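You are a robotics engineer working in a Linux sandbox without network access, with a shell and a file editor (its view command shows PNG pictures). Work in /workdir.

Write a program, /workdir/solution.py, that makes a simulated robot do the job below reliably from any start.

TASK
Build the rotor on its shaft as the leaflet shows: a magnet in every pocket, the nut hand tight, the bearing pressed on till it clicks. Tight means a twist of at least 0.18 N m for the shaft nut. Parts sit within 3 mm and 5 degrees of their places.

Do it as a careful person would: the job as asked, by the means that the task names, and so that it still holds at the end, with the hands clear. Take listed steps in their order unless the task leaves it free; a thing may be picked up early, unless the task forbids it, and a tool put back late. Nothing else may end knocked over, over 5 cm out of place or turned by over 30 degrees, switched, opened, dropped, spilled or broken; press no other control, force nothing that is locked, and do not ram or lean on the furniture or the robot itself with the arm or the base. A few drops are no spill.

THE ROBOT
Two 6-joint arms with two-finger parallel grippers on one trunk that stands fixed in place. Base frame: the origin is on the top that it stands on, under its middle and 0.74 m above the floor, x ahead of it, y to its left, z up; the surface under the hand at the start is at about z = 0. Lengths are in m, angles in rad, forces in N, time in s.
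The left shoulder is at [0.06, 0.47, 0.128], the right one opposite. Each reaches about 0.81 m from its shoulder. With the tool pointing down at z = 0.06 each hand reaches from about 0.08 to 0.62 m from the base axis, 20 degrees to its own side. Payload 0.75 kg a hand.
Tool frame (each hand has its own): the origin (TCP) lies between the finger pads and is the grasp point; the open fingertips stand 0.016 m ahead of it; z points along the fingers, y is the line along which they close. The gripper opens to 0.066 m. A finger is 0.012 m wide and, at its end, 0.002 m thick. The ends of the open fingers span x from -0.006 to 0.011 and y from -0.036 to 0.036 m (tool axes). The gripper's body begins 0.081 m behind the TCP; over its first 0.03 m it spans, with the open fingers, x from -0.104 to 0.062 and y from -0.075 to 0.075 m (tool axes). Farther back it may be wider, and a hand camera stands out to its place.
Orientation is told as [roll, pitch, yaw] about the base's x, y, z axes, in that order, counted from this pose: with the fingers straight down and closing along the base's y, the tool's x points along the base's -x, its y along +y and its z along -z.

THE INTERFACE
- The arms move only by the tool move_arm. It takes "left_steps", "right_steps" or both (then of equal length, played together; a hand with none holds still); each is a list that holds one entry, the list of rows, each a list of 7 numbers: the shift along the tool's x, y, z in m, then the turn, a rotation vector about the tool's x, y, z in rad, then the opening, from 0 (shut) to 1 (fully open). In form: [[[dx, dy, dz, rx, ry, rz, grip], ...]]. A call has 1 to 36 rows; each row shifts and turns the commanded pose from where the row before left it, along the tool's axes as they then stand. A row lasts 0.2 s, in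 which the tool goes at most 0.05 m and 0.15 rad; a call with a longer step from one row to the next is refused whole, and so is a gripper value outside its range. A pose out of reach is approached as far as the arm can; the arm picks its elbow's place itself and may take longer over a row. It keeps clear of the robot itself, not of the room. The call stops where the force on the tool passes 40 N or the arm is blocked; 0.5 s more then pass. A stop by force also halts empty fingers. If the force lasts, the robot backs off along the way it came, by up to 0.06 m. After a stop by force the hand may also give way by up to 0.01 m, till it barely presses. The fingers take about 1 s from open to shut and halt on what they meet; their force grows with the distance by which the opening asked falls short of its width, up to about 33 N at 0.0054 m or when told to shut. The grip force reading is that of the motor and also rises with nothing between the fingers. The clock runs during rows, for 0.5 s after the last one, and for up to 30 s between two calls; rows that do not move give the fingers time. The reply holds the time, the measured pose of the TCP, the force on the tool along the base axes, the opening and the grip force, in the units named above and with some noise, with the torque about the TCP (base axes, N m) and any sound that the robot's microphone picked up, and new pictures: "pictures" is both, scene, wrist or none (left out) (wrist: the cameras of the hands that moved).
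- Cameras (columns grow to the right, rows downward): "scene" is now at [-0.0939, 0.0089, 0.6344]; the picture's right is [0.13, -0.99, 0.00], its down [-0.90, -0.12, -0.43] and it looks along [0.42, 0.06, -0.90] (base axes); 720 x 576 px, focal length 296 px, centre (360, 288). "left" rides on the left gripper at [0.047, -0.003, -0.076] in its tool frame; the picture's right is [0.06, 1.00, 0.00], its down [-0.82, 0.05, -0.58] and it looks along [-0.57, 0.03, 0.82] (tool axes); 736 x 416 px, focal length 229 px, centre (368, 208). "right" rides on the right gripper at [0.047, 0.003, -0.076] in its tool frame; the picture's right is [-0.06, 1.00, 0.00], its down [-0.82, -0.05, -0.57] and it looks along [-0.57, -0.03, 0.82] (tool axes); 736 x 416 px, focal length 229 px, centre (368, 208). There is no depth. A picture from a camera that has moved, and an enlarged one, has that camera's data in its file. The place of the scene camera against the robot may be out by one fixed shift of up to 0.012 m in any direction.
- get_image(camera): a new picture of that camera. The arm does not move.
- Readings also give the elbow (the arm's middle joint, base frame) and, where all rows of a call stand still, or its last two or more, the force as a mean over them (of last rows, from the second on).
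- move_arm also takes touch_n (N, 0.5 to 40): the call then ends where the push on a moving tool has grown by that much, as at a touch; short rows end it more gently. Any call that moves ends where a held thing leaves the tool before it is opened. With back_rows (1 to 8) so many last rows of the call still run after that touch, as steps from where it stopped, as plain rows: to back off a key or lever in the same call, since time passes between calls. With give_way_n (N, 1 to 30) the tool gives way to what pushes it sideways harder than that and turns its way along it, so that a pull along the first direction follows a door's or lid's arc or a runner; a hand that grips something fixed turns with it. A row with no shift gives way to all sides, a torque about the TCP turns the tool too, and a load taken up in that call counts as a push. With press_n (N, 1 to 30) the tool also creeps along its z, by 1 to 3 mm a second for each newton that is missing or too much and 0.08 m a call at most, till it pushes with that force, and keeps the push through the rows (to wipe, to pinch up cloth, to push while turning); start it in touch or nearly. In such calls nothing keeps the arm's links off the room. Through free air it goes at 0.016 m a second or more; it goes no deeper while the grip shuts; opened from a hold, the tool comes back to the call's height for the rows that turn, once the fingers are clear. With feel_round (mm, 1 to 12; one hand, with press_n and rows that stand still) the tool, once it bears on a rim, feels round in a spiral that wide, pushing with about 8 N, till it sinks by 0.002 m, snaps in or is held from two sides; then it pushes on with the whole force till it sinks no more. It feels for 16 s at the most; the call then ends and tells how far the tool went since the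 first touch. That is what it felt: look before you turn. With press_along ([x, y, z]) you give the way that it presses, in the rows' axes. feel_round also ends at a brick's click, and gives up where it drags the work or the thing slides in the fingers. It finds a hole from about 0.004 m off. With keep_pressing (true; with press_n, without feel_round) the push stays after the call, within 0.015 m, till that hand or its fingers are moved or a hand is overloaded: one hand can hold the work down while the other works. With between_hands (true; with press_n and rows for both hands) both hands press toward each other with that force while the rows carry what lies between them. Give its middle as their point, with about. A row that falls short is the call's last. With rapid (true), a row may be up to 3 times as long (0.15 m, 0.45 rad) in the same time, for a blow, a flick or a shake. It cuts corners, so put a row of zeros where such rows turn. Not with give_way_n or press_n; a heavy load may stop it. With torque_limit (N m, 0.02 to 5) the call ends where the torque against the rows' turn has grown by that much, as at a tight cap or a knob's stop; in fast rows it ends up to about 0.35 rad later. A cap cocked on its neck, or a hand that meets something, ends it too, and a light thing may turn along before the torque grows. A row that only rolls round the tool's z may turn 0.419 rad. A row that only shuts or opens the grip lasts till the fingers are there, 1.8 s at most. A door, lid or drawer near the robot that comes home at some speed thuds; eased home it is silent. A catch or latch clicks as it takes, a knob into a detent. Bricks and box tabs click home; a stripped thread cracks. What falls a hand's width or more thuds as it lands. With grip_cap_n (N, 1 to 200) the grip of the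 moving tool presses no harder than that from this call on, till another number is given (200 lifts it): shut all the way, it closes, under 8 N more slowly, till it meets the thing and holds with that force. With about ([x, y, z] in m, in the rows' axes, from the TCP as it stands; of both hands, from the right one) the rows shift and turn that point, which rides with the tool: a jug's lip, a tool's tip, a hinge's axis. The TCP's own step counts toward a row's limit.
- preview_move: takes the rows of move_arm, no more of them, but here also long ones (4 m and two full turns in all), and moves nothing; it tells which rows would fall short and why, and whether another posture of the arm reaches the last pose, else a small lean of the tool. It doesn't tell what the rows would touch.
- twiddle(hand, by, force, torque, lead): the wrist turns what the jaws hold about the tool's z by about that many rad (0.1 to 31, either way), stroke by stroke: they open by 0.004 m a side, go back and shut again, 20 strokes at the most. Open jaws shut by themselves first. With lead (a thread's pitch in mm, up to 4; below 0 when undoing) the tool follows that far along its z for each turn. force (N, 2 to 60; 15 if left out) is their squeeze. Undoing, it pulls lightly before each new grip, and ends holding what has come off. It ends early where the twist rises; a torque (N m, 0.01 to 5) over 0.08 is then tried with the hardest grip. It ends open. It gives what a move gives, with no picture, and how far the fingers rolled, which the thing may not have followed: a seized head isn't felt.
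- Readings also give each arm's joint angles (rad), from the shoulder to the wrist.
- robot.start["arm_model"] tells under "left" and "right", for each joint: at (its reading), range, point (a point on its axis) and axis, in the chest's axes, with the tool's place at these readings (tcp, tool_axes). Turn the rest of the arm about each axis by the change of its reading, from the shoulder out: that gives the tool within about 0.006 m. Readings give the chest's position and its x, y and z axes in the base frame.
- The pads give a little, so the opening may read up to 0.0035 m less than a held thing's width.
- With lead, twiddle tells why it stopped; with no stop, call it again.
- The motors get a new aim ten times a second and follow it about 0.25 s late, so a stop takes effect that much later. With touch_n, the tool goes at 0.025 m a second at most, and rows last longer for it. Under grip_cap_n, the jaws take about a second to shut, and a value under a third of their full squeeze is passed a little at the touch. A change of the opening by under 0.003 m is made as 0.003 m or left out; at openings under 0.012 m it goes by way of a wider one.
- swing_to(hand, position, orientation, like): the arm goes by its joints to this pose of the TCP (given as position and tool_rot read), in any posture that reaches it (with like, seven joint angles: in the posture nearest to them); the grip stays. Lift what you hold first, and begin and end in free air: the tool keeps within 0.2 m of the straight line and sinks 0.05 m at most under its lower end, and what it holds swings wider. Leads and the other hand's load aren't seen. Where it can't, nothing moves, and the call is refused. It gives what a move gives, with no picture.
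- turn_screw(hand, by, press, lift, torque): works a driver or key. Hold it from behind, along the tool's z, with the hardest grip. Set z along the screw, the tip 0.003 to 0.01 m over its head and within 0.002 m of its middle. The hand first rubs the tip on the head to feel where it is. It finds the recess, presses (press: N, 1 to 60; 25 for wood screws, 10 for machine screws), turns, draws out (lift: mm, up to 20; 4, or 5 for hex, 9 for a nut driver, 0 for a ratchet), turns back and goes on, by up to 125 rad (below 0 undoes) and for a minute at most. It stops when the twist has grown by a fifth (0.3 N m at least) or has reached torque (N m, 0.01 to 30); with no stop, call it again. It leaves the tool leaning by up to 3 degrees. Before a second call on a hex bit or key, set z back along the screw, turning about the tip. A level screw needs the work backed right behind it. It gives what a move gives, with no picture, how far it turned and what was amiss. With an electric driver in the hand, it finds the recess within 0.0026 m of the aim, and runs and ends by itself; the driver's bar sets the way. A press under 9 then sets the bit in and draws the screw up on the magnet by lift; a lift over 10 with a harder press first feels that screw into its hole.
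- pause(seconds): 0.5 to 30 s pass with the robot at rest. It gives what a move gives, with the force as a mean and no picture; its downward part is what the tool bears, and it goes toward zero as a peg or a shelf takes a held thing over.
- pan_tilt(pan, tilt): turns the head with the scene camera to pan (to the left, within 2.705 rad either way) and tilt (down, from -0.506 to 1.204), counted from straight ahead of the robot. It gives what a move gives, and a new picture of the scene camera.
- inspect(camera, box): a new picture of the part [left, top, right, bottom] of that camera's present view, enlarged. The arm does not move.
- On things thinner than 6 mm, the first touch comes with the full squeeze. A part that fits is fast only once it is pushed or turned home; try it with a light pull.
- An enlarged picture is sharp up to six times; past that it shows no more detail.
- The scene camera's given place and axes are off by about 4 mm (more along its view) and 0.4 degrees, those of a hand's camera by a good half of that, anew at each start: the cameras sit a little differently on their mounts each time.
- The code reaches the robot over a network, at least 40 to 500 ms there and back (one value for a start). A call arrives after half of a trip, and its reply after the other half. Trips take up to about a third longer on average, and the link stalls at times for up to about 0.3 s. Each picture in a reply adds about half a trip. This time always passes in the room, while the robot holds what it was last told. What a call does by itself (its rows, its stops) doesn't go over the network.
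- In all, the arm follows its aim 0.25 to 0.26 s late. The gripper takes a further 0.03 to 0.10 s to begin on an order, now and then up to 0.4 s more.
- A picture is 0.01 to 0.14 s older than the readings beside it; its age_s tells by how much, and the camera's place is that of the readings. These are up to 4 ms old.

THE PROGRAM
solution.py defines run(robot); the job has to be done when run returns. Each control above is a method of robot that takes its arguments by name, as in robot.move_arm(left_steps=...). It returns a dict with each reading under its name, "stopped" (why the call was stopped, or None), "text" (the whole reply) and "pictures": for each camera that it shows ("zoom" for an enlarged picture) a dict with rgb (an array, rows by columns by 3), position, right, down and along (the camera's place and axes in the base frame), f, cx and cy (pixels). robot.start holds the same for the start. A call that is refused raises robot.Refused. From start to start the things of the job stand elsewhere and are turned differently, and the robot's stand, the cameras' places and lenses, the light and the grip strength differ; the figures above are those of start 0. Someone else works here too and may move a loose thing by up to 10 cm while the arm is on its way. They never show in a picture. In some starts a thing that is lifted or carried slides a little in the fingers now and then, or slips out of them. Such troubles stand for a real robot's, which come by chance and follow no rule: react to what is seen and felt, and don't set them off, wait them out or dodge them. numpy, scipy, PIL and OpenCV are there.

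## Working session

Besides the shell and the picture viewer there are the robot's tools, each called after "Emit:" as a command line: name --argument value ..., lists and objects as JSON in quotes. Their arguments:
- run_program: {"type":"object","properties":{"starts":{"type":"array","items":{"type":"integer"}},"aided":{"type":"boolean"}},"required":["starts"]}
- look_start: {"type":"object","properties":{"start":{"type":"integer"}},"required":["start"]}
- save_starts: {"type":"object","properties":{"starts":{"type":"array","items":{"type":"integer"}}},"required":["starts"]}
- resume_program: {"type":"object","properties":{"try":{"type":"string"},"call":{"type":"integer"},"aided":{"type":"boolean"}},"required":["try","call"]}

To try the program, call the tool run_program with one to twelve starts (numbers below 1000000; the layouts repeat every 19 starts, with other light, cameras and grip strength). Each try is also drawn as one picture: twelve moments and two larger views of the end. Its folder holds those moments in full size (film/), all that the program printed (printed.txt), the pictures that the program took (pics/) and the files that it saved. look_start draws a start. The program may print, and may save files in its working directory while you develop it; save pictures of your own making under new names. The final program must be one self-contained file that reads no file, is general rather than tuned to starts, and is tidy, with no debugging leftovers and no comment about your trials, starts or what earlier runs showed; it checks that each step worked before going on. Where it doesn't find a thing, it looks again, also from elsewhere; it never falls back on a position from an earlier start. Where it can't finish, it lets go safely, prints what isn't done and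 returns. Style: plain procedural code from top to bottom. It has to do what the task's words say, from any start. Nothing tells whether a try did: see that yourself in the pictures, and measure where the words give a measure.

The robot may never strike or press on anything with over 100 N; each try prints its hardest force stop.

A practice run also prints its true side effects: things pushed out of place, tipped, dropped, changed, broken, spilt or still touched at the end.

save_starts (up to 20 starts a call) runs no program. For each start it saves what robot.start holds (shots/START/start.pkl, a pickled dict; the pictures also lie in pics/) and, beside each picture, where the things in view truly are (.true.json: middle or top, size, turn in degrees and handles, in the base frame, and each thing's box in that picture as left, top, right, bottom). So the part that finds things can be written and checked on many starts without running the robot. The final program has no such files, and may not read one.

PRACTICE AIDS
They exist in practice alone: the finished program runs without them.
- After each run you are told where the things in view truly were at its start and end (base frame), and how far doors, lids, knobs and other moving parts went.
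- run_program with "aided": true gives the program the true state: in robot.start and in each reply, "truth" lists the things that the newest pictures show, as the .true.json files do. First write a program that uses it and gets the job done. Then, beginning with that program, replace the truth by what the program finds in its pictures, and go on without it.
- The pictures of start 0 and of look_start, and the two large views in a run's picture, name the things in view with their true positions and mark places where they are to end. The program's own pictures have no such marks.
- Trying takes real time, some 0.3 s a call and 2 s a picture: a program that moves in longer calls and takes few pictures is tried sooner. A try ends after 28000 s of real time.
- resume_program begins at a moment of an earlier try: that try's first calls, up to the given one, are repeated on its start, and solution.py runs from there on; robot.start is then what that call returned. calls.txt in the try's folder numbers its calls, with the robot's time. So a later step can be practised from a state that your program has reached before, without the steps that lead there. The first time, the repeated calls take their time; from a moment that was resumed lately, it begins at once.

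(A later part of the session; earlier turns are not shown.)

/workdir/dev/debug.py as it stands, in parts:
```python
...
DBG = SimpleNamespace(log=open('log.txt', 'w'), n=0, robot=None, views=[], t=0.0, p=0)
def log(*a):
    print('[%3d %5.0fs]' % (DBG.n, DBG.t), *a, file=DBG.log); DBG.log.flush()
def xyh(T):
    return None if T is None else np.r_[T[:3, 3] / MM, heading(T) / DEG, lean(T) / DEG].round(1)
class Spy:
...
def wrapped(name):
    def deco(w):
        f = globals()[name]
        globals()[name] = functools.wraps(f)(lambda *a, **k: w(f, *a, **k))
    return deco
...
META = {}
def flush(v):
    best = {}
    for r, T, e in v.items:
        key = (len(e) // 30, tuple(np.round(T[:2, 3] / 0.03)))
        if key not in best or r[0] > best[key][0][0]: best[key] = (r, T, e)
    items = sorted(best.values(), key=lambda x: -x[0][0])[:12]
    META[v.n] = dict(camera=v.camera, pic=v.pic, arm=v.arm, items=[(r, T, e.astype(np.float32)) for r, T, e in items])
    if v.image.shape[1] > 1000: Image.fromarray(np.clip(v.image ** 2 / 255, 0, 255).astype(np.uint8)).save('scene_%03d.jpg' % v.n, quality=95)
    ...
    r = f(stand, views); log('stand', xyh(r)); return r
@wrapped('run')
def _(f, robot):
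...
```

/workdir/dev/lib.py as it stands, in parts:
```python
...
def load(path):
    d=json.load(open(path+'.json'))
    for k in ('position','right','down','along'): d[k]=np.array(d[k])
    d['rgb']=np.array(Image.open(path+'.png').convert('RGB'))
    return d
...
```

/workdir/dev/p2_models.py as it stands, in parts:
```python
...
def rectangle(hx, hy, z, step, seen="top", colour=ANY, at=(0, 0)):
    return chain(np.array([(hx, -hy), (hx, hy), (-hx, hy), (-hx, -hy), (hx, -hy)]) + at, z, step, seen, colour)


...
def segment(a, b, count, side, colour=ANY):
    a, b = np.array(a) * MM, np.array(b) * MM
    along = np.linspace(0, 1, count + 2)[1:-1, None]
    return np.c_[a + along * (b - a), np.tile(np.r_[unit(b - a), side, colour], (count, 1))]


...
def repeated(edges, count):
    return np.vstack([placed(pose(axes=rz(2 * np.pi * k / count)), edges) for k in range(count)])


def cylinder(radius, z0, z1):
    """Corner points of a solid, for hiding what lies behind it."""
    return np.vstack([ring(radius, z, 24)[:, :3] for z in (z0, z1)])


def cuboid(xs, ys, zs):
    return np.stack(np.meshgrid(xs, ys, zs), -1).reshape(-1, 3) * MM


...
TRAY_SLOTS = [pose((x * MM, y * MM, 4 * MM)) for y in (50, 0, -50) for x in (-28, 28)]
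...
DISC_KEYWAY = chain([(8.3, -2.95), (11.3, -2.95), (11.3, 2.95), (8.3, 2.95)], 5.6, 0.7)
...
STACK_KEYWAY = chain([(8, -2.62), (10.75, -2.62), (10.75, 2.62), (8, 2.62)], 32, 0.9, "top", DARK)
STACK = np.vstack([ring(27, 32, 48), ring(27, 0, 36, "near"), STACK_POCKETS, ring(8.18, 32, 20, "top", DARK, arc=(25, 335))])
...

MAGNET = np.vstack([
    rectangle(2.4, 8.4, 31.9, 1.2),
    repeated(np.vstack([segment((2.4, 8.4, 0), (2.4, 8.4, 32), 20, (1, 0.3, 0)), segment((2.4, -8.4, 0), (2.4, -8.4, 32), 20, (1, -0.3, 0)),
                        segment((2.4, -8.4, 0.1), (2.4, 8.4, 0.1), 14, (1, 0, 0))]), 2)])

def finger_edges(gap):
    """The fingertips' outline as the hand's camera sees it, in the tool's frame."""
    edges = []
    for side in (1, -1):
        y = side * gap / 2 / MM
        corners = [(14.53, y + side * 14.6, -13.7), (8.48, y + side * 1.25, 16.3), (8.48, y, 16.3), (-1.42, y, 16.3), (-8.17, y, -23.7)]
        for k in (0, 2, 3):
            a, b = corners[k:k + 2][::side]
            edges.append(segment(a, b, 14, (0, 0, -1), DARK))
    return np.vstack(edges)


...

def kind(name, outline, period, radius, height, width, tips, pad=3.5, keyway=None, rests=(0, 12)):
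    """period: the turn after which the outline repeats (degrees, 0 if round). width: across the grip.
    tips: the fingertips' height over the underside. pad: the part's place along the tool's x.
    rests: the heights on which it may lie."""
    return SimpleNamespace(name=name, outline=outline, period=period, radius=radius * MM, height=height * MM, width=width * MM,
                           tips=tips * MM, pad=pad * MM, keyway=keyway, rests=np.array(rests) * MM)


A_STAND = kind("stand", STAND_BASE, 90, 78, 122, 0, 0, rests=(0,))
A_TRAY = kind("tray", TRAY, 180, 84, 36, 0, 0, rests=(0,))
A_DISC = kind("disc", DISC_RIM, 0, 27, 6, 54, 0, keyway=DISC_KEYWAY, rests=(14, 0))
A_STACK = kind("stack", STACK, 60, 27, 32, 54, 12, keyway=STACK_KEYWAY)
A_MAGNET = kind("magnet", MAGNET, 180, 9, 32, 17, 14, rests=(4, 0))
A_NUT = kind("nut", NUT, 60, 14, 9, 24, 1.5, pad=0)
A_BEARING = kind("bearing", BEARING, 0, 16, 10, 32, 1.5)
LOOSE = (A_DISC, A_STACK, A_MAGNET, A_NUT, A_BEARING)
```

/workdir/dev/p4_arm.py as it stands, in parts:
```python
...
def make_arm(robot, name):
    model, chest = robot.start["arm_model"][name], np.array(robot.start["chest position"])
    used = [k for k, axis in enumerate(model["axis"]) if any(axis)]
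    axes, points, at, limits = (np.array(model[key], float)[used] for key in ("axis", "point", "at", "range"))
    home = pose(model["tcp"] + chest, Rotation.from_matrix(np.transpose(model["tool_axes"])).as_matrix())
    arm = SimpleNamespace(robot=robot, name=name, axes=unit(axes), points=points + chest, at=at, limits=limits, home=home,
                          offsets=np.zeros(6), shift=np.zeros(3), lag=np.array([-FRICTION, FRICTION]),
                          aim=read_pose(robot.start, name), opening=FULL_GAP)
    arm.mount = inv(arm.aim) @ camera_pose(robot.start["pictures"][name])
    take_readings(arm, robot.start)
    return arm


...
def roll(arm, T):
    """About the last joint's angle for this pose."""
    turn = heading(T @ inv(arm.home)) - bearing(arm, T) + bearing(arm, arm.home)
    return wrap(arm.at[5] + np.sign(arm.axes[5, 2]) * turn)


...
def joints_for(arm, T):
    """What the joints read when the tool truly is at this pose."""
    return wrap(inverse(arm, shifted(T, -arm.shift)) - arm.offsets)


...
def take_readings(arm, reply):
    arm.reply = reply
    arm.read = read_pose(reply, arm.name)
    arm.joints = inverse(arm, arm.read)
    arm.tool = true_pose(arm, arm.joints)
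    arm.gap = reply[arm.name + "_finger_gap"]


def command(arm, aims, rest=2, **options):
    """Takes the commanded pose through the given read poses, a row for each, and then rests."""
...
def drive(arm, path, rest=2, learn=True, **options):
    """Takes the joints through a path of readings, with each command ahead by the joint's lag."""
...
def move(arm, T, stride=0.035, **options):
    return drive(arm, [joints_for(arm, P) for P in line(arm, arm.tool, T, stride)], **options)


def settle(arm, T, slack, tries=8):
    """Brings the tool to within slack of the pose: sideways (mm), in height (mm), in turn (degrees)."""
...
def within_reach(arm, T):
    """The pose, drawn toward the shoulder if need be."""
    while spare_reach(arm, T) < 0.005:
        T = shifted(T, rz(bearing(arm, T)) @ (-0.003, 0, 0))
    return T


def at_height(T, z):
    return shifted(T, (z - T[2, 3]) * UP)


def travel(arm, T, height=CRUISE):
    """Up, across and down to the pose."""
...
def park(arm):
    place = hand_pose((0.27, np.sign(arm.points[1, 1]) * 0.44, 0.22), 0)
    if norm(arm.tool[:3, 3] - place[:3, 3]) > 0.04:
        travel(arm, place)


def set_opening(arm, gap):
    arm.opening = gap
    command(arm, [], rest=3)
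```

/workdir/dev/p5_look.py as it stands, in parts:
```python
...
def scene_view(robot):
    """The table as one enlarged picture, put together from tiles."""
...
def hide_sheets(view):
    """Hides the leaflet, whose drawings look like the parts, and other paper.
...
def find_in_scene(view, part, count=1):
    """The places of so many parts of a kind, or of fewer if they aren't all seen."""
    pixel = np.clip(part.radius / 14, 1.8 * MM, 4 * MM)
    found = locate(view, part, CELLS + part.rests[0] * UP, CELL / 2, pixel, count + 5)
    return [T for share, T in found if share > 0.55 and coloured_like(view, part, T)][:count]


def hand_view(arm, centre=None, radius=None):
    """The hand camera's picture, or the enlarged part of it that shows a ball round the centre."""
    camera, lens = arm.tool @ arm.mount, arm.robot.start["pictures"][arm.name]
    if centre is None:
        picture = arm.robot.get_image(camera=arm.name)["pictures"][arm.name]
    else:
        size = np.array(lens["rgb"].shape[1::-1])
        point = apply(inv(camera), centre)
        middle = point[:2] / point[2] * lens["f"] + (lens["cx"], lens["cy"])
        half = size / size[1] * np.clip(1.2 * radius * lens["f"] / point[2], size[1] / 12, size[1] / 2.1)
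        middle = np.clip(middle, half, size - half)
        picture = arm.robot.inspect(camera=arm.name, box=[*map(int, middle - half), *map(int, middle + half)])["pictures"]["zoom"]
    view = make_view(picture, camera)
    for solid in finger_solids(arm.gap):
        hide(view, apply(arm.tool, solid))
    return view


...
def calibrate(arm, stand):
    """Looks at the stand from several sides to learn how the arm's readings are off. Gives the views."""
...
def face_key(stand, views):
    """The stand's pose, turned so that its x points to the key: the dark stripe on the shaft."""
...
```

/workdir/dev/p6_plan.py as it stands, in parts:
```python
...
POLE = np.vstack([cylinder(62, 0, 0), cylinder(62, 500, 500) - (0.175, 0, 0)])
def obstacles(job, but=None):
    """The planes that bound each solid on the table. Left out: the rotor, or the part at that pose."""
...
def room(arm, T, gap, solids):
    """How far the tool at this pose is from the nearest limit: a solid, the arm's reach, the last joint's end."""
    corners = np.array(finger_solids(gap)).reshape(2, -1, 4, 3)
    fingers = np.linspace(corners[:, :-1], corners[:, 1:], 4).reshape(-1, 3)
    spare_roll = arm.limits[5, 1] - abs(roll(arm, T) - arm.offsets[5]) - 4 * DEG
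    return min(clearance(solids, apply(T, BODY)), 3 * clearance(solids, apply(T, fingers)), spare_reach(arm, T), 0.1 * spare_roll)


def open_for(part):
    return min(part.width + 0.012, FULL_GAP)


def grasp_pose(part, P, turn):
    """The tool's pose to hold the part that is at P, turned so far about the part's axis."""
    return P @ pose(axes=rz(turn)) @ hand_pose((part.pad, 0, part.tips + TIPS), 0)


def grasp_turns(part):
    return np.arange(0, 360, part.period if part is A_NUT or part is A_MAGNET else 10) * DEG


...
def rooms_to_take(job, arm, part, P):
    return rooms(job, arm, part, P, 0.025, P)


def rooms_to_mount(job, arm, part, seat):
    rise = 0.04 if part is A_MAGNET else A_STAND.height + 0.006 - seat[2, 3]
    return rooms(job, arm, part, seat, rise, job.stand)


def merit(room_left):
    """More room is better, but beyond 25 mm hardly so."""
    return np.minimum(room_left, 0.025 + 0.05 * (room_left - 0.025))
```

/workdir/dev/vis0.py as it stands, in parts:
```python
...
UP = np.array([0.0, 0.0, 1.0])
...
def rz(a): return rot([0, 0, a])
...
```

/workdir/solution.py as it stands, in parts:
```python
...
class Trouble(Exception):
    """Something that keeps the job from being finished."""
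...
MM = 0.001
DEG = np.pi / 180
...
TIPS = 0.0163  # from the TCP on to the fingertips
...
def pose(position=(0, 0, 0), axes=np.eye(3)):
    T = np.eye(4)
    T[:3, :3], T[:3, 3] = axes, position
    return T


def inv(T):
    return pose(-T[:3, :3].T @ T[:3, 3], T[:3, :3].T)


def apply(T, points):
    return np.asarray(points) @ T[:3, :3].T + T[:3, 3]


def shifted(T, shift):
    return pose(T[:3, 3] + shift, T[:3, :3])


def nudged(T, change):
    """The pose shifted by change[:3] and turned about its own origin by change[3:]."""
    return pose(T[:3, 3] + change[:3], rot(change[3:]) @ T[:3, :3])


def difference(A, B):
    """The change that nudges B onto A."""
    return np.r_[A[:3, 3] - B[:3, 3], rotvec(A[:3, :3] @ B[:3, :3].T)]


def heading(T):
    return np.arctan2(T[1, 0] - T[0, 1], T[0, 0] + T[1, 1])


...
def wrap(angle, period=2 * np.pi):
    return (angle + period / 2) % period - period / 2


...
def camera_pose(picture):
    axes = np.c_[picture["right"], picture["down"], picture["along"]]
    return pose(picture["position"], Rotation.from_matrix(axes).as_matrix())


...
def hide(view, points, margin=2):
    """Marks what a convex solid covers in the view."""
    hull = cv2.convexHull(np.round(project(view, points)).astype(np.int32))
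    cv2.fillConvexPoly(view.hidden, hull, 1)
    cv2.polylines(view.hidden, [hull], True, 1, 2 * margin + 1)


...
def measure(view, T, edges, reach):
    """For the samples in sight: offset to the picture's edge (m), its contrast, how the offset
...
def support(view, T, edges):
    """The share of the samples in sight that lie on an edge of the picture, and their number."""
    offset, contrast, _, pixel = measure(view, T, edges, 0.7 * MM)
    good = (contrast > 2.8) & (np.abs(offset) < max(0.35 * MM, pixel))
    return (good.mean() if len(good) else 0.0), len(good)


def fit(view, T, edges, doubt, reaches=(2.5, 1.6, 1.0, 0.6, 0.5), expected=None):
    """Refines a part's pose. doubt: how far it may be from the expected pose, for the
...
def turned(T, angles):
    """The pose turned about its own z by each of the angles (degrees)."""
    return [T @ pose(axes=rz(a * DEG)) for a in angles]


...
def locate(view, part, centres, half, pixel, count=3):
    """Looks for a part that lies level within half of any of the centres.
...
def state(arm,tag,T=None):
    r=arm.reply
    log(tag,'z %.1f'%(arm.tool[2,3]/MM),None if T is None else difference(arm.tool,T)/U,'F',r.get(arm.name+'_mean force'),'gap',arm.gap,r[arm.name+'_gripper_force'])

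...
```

View /workdir/tmp/m.png

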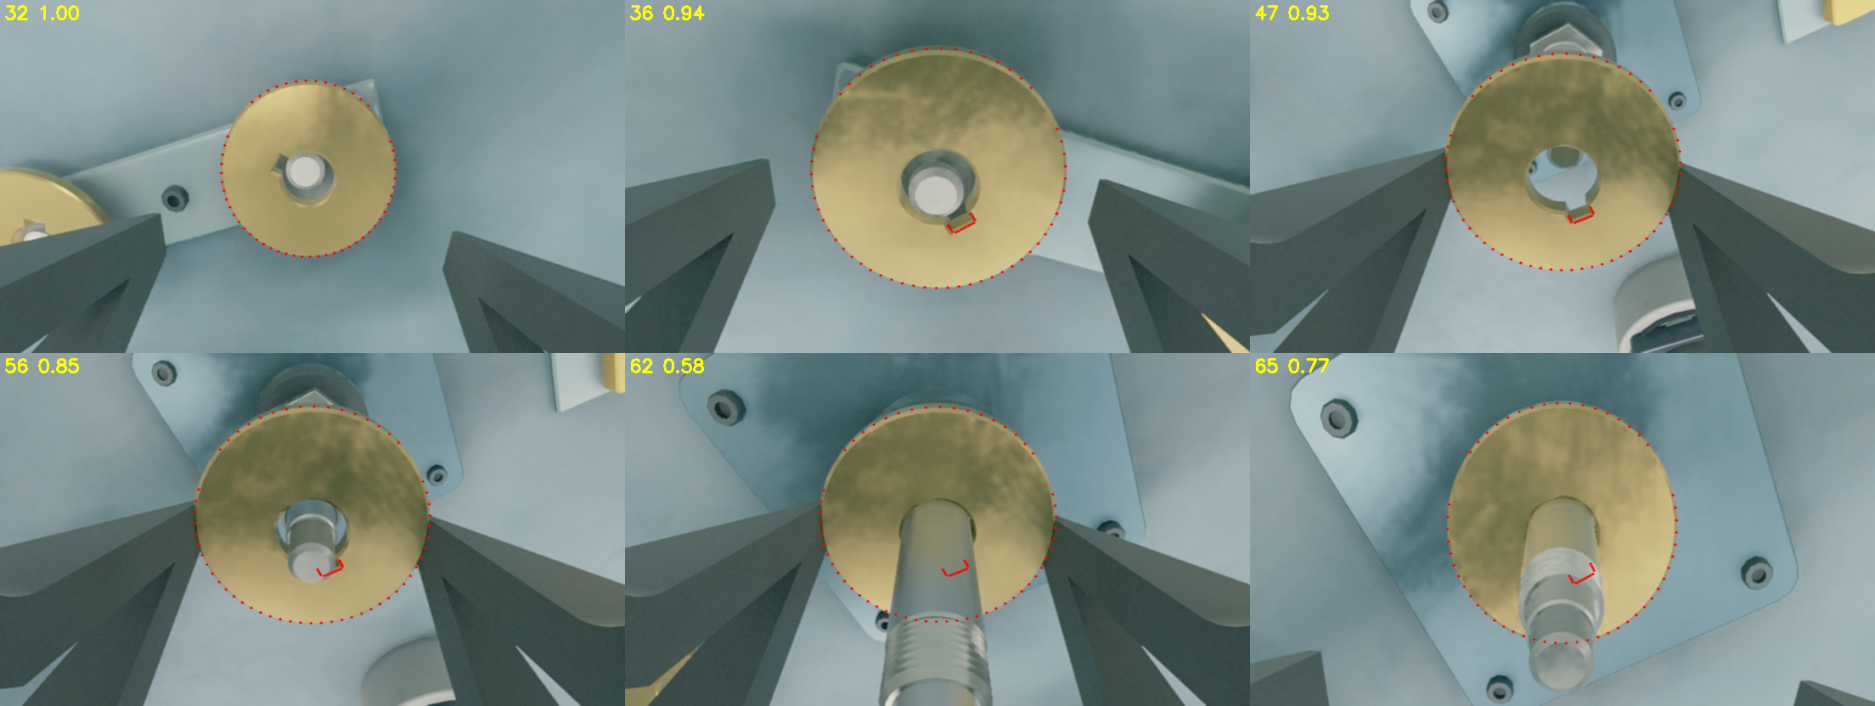

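```bash
cd /workdir; mkdir -p dev/old; mv dev/e?.py dev/f?.py dev/base0.py dev/vis0.py dev/old/
python3 - <<'E'
import re
p='dev/p2_models.py'; s=open(p).read()
old=s[s.index("MAGNET = np.vstack(["):s.index("def finger_edges")]
new='''MAGNET_HEAD = np.vstack([
    rectangle(2.4, 8.4, 31.85, 1.2),
    repeated(np.vstack([segment((2.4, y, 11), (2.4, y, 32), 14, (1, 0.03 * y, 0)) for y in (8.4, -8.4)]), 2)])
MAGNET_FOOT = repeated(np.vstack([segment((2.4, -8.4, 0.15), (2.4, 8.4, 0.15), 18, (1, 0, 0))]
                                 + [segment((2.4, y, 0), (2.4, y, 11), 8, (1, 0.03 * y, 0)) for y in (8.4, -8.4)]), 2)
POCKETS = [pose(axes=rz((30 + 60 * k) * DEG)) @ pose((20.74 * MM, 0, 0)) for k in range(6)]


'''
s=s.replace(old,new)
s=s.replace('A_MAGNET = kind("magnet", MAGNET, 180, 9, 32, 17, 14, rests=(4, 0))','A_MAGNET = kind("magnet", MAGNET_HEAD, 180, 9, 32, 17, 14, detail=MAGNET_FOOT, rests=(4, 0))')
s=s.replace('keyway=DISC_KEYWAY','detail=DISC_KEYWAY').replace('keyway=STACK_KEYWAY','detail=STACK_KEYWAY')
s=s.replace('pad=3.5, keyway=None, rests=(0, 12)','pad=3.5, detail=np.zeros((0, 12)), rests=(0, 12)').replace('keyway=keyway, rests','detail=detail, rests')
s=s.replace('''    rests: the heights on which it may lie."""''','''    detail: more edges, for a close look. rests: the heights on which it may lie."""''')
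s+='KEYED = (A_DISC, A_STACK)\n' if False else ''
s=s.replace('LOOSE = (A_DISC, A_STACK, A_MAGNET, A_NUT, A_BEARING)\n','LOOSE = (A_DISC, A_STACK, A_MAGNET, A_NUT, A_BEARING)\nKEYED = ("disc", "stack")\n')
open(p,'w').write(s)

p='dev/p4_arm.py'; s=open(p).read()
s=s.replace('''    arm.mount = inv(arm.aim) @ camera_pose(robot.start["pictures"][name])
''','''    arm.lens = robot.start["pictures"][name]
    arm.mount = inv(arm.aim) @ camera_pose(arm.lens)
''')
open(p,'w').write(s)
p='dev/p5_look.py'; s=open(p).read()
s=s.replace('arm.robot.start["pictures"][arm.name]','arm.lens')
open(p,'w').write(s)
E
cat > dev/p7_handle.py <<'E'
# ---------------------------------------------------------------- taking and putting down


def see_keyway(view, part, T):
    """The part's pose, turned so that its x points to its keyway."""
    options, scores = turned(T, np.arange(0, 360, part.period or 3)), []
    for P in options:
        offset, contrast, _, _ = measure(view, P, part.detail, 0.8 * MM)
        scores.append(np.sum(np.sqrt(contrast) * np.exp(-(offset / (0.5 * MM)) ** 2)))
    log('keyway', np.sort(scores)[::-1][:8] / len(part.detail))  #D
    return fit(view, options[np.argmax(scores)], np.vstack([part.outline, part.detail]), (1, 1, 1, 0.3, 0.3, 5), (1, 0.6, 0.5, 0.4))


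def see_lying(arm, part, P, half):
    """The part's pose, if the hand's camera finds it within half of P."""
    view = hand_view(arm, P[:3, 3] + part.height / 2 * UP, max(part.radius, part.height / 2) + half)
    rest = part.rests[np.abs(part.rests - P[2, 3]).argmin()]
    share, T = locate(view, part, [np.r_[P[:2, 3], rest]], half, max(0.001, part.radius / 25))[0]
    log('lying', part.name, '%.2f' % share, xyh(T))  #D
    if share < 0.6:
        return None
    if part is A_MAGNET:
        T = fit(view, at_height(T, rest), part.outline, (2, 2, 0.2, 0.3, 0.3, 3), (1.2, 0.8, 0.5, 0.4))
    if part.name in KEYED:
        return see_keyway(view, part, T)
    return min(turned(T, np.arange(0, 360, part.period or 10)), key=lambda Q: abs(wrap(heading(Q) - heading(P))))


def holds(arm, part):
    return abs(arm.gap + 0.0008 - part.width) < 0.003


def see_held(arm, part, held):
    """The part's pose in the tool's frame. It may have slid down or tipped between the pads."""
    view = hand_view(arm, apply(arm.tool @ held, (0, 0, part.height / 2)), max(part.radius, part.height / 2) + 0.008)
    view.camera = arm.mount
    edges, results = np.vstack([part.outline, part.detail]), []
    doubt = (1.5, 0.7, 0.5, 0.7, 2.5, 0.7) if part is A_MAGNET else (2, 1, 1.5, 1, 2, 3)
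    for slide, tip in [(0, 0)] + [(s, t) for s in (0, 2, 4, 6, -2) for t in (0, 6, -6, 12, -12)]:
        pads = pose((0, 0, TIPS - 0.003))
        T = nudged(pads, np.array([0, 0, slide * MM, 0, tip * DEG, 0])) @ inv(pads) @ held
        T = fit(view, T, edges, doubt, (1.5, 1, 0.6, 0.5, 0.4))
        results.append((support(view, T, edges)[0] - 0.01 * abs(slide) - 0.003 * abs(tip), T))
        if results[0][0] > 0.85:
            break
    share, T = max(results, key=lambda entry: entry[0])
    log('held', part.name, '%.2f of %d' % (share, len(results)), difference(T, held) / U, 'in hand', T[:3, 3] / MM, 'at', xyh(arm.tool @ T))  #D
    return T if share > 0.6 else held


def use(job, arm):
    for other in job.arms:
        if other is not arm:
            park(other)


def best_turn(job, arm, part, P, seat):
    """The grasp with the most room for taking the part and for mounting it, and that room."""
    to_take, to_mount = rooms_to_take(job, arm, part, P), rooms_to_mount(job, arm, part, seat)
    both = np.minimum(to_take, to_mount if part.name in KEYED else to_mount.max())
    swing = np.abs([roll(arm, grasp_pose(part, P, turn)) - arm.joints[5] for turn in grasp_turns(part)])
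    best = np.argmax(merit(both if both.max() > ENOUGH else to_take) - 0.002 * swing)
    return grasp_turns(part)[best], both[best]


def take(job, arm, part, P, seat):
    """Picks up the part that was seen at P. Gives its pose in the tool's frame, or None."""
    arm.opening = open_for(part)
    turn, _ = best_turn(job, arm, part, P, seat)
    travel(arm, at_height(grasp_pose(part, P, turn), 0.075))
    forget(job, part, P)
    P = see_lying(arm, part, P, 0.008 if part is A_MAGNET else 0.02)
    if P is None:
        return None
    turn, _ = best_turn(job, arm, part, P, seat)
    above = shifted(grasp_pose(part, P, turn), (part.height - part.tips + 0.005) * UP)
    move(arm, at_height(above, 0.075), rest=0, learn=False)
    move(arm, above, 0.01)
    settle(arm, above, (1, 2, 1), 4)
    P = see_lying(arm, part, P, 0.005)
    if P is None:
        return None
    grasp = grasp_pose(part, P, turn)
    move(arm, grasp, 0.004)
    settle(arm, grasp, (0.8, 0.8, 1), 4)
    state(arm, 'settled', grasp)  #D
    set_opening(arm, 0)
    state(arm, 'shut', grasp)  #D
    held = inv(arm.tool) @ P
    held[1, 3] = 0
    if holds(arm, part):
        move(arm, shifted(grasp, 0.03 * UP), 0.006)
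    return see_held(arm, part, held) if holds(arm, part) else None


def forget(job, part, P):
    job.lying[part.name] = [Q for Q in job.lying[part.name] if Q is not P]


E
cat >> dev/p6_plan.py <<'E'
E
sed -i 's/^POLE = .*/&\nENOUGH = 0.003  # the least room that a pose has to leave/' dev/p6_plan.py
cat > dev/p8_mount.py <<'E'
# ---------------------------------------------------------------- mounting


def wiggle(arm, T, radius, twist):
    """Presses toward the pose while circling round it and twisting to and fro."""
    path = []
    for s in np.linspace(0, 1, 24):
        a, r = 6 * np.pi * s, radius * min(1, 0.25 + s, 8 * (1 - s))
        path.append(joints_for(arm, nudged(T, np.array([r * np.cos(a), r * np.sin(a), 0, 0, 0, twist * np.sin(5 * np.pi * s)]))))
    drive(arm, path, learn=False)


def lower(arm, held, seat, z, step):
    """Takes the held part down toward the height z, wiggling it where it catches. Gives the height reached."""
    tries = 0
    while tries < 3:
        height = (arm.tool @ held)[2, 3]
        goal = max(z - 0.003, height - step)
        T = at_height(seat, goal) @ inv(held)
        move(arm, T, 0.003, learn=False, rest=3)
        state(arm, 'lower %.1f' % (goal / MM), T)  #D
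        height = (arm.tool @ held)[2, 3]
        if height < z + 0.001:
            break
        if height > goal + 0.003:
            tries += 1
            T = at_height(seat, height - 0.003) @ inv(held)
            wiggle(arm, T, tries * MM, tries * DEG)
            state(arm, 'wiggled', T)  #D
    return (arm.tool @ held)[2, 3]


def let_go(arm, part):
    set_opening(arm, open_for(part))
    move(arm, within_reach(arm, at_height(arm.tool, 0.15)), 0.01)


def turn_seat(job, arm, part, held, seat):
    """Of the seat's equal turns, the one that leaves the hand the most room."""
    solids = obstacles(job, job.stand)
    options = [seat] if part.name in KEYED else turned(seat, grasp_turns(part) / DEG)
    return max(options, key=lambda S: merit(room(arm, S @ inv(held), open_for(part), solids)))


def over_shaft(arm, part, held, seat, z):
    """Brings the part over the shaft's tip and down to the height z."""
    travel(arm, at_height(seat, 0.135) @ inv(held))
    held = see_held(arm, part, held)
    settle(arm, at_height(seat, 0.128) @ inv(held), (0.8, 2, 1), 5)
    T = at_height(seat, z) @ inv(held)
    move(arm, T, 0.005)
    settle(arm, T, (0.5, 1.5, 0.7), 5)
    state(arm, 'over', T)  #D
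    return held


def slide_on(job, arm, part, held, seat):
    held = over_shaft(arm, part, held, seat, 0.104)
    z = lower(arm, held, seat, seat[2, 3], 0.01)
    log('reached', z / MM)  #D
    let_go(arm, part)
    return True


def see_stack(job, arm, held):
    """The mounted stack's pose, as the hand's camera has it."""
    view = hand_view(arm, job.stack[:3, 3] + 0.025 * UP, 0.035)
    hide(view, apply(arm.tool @ held, cuboid((-2.5, 2.5), (-8.5, 8.5), (0, 32))), 5)
    hide(view, apply(job.stand, cylinder(8.3, 81, 122)), 3)
    T = fit(view, job.stack, STACK, (1.5, 1.5, 0.5, 0.2, 0.2, 2), (1.5, 1, 0.6, 0.5, 0.4))
    share = support(view, T, STACK)[0]
    log('stack', '%.2f' % share, xyh(T))  #D
    return T if share > 0.6 else job.stack


def drop_in(job, arm, part, held, seat):
    top = job.stack[2, 3] + A_STACK.height
    travel(arm, at_height(seat, top + 0.018) @ inv(held))
    settle(arm, at_height(seat, top + 0.016) @ inv(held), (1, 2, 1), 3)
    held = see_held(arm, part, held)
    seat = see_stack(job, arm, held) @ inv(job.stack) @ seat
    seat = seat @ pose(OFFSET[len(job.steps) % 6])  #D
    T = at_height(seat, top + 0.003) @ inv(held)
    move(arm, T, 0.004)
    settle(arm, T, (0.5, 1.2, 0.7), 4)
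    state(arm, 'over', T)  #D
    if FEEL:  #D
        r = arm.robot.move_arm(**{arm.name + '_steps': [[[0, 0, 0, 0, 0, 0, 0]] * 3]}, press_n=4, feel_round=4); take_readings(arm, r); arm.aim = arm.read  #D
        state(arm, 'felt', T)  #D
        command(arm, [], rest=3); state(arm, 'rest', T)  #D
        z = (arm.tool @ held)[2, 3]  #D
    else:  #D
        z = lower(arm, held, seat, top - 0.01, 0.006)
    log('reached', z / MM)  #D
    see_held(arm, part, held)  #D
    if z > top - 0.006:
        move(arm, at_height(seat, top + 0.016) @ inv(held), 0.005)
        return drop_in(job, arm, part, held, seat @ pose(-np.array(OFFSET[len(job.steps) % 6]) * 1.5))
    let_go(arm, part)
    return True


def screw_on(job, arm, part, held, seat):
    raise Trouble("not yet")


def press_on(job, arm, part, held, seat):
    raise Trouble("not yet")


FEEL = False  #D
OFFSET = np.array([(0, 0, 0), (1, 0, 0), (-1, 0, 0), (0, 1, 0), (1.2, -1.2, 0), (0, 0, 0)]) * MM  #D
E
cat > dev/p9_run.py <<'E'
# ---------------------------------------------------------------- the job


def survey(job):
    """Finds the loose parts from the head, with the arms out of the way."""
    for arm in job.arms:
        park(arm)
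    job.robot.pan_tilt(pan=0.0, tilt=1.15)
    view = scene_view(job.robot)
    job.sheets = hide_sheets(view)
    return view


def prepare(job):
    view = survey(job)
    stand = find_in_scene(view, A_STAND)[0]
    stand = pose((*stand[:2, 3], 0), rz(heading(stand)))
    job.tray = find_in_scene(view, A_TRAY)[0]
    job.lying = {part.name: find_in_scene(view, part, 2 if part is A_DISC else 1) for part in (A_DISC, A_STACK, A_NUT, A_BEARING)}
    job.lying["magnet"] = [job.tray @ T for T in TRAY_SLOTS]
    views = []
    for arm in job.arms[::-1]:
        use(job, arm)
        views += calibrate(arm, stand)
    job.stand = face_key(stand, views)
    job.stack = at_height(job.stand, 0.0493)


def seat_of(job, step):
    return job.stand @ step[3]


def bring(job, step):
    _, part, mount, _ = step
    seat = seat_of(job, step)
    arm, P = max(((arm, P) for arm in job.arms for P in job.lying[part.name]), key=lambda pair: merit(best_turn(job, pair[0], part, pair[1], seat)[1]))
    use(job, arm)
    held = take(job, arm, part, P, seat)
    if held is None:
        raise Trouble("not taken")
    return mount(job, arm, part, held, turn_seat(job, arm, part, held, seat))


def build(job):
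    while job.steps:
        bring(job, job.steps[0])
        job.steps.pop(0)


STEPS = ([("first disc", A_DISC, slide_on, pose(0.0433 * UP)), ("stack", A_STACK, slide_on, pose(0.0493 * UP))]
         + [("magnet %d" % (k + 1), A_MAGNET, drop_in, pose(0.0493 * UP) @ pocket) for k, pocket in enumerate(POCKETS)]
         + [("second disc", A_DISC, slide_on, pose(0.0813 * UP)), ("nut", A_NUT, screw_on, pose(0.0873 * UP)),
            ("bearing", A_BEARING, press_on, pose(0.0985 * UP))])


def run(robot):
    job = SimpleNamespace(robot=robot, arms=[make_arm(robot, name) for name in ("left", "right")], steps=list(STEPS))
    try:
        prepare(job)
        build(job)
    except Trouble as trouble:
        print("Not done:", ", ".join(step[0] for step in job.steps), "-", trouble)
E
cat > dev/build.sh <<'E'
#!/bin/bash
# usage: build.sh            debug build
#        build.sh clean      final build
#        build.sh RUN CALL   debug build that resumes from a checkpoint
cd /workdir
if [ "$1" = clean ]; then cat dev/p[1-9]_*.py | grep -v '  #D$' > solution.py
else
  cat dev/p[1-9]_*.py dev/debug.py > solution.py
  [ -n "$1" ] && echo "RESUME = '/workdir/runs/$1/ck_$2.pkl'" >> solution.py
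fi
python3 -m py_compile solution.py
E
python3 - <<'E'
p='/workdir/dev/debug.py'; s=open(p).read()
s=s[:s.index("@wrapped('run')")]
s+='''def state(arm, tag, T=None):
    r = arm.reply
    log('  ', tag, 'z %.1f' % (arm.tool[2, 3] / MM), '' if T is None else (difference(arm.tool, T) / U).round(1), 'F', r.get(arm.name + '_mean force', r.get(arm.name + '_wrist_force')), 'gap %.1f' % (arm.gap / MM))
RESUME = None
def checkpoint(job, extra=None):
    arms = [{k: v for k, v in vars(a).items() if k not in ('robot', 'reply')} for a in job.arms]
    rest = {k: v for k, v in vars(job).items() if k not in ('robot', 'arms', 'steps')}
    pickle.dump(dict(arms=arms, rest=rest, left=len(job.steps), n=DBG.n, extra=extra), open('ck_%d.pkl' % DBG.n, 'wb'))
@wrapped('bring')
def _(f, job, step):
    log('=====', step[0], 'checkpoint', DBG.n); checkpoint(job); return f(job, step)
@wrapped('run')
def _(f, robot):
    global prepare, make_arm
    spy = Spy(robot)
    if RESUME:
        ck = pickle.load(open(RESUME, 'rb')); DBG.n = ck['n']
        def make_arm(robot, name):
            a = SimpleNamespace(robot=robot, **[a for a in ck['arms'] if a['name'] == name][0]); a.reply = robot.start; return a
        def prepare(job):
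            vars(job).update(ck['rest']); job.steps = job.steps[-ck['left']:]
    try:
        f(spy)
    finally:
        for v in DBG.views: flush(v)
        pickle.dump(META, open('meta.pkl', 'wb'))
'''
open(p,'w').write(s)
E
dev/build.sh
```

```text
(no output)
```

Emit:
run_program --starts '[3]' --aided true

```text
start 3: the program ran to its end; ended at 616 s after 370 calls; force stops 6, the hardest at 46 N; side effects: rotor nut is still touched; picture: runs/012_start3/film.png
truly, at the start (base frame, m): lamination stack middle [0.286, 0.175, 0.016], turned -36.0 degrees; brass end disc middle [0.165, 0.142, 0.017], turned -120.0 degrees; brass end disc middle [0.167, 0.238, 0.017], turned -44.0 degrees; magnet blank middle [0.172, -0.14, 0.02], turned -90.0 degrees; magnet blank middle [0.172, -0.19, 0.02], turned -90.0 degrees; magnet blank middle [0.172, -0.24, 0.02], turned -90.0 degrees; magnet blank middle [0.228, -0.14, 0.02], turned -90.0 degrees; magnet blank middle [0.228, -0.19, 0.02], turned -90.0 degrees; magnet blank middle [0.228, -0.24, 0.02], turned -90.0 degrees; shaft nut middle [0.36, -0.293, 0.005], turned -162.0 degrees; rotor bearing middle [0.319, 0.057, 0.005], turned -38.0 degrees; rotor leaflet middle [0.513, -0.037, 0.133], turned -87.0 degrees
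truly, at the end (base frame, m): lamination stack middle [0.2, 0.0, 0.066], turned -90.0 degrees; brass end disc middle [0.125, 0.1, 0.003], turned -40.0 degrees; shaft nut middle [0.36, -0.292, 0.031], turned -162.0 degrees; rotor bearing middle [0.319, 0.057, 0.005], turned -38.0 degrees; rotor leaflet middle [0.513, -0.037, 0.133], turned -87.0 degrees; clipboard middle [0.465, 0.46, 0.009], turned -95.0 degrees
Not done: nut, bearing - not yet
```

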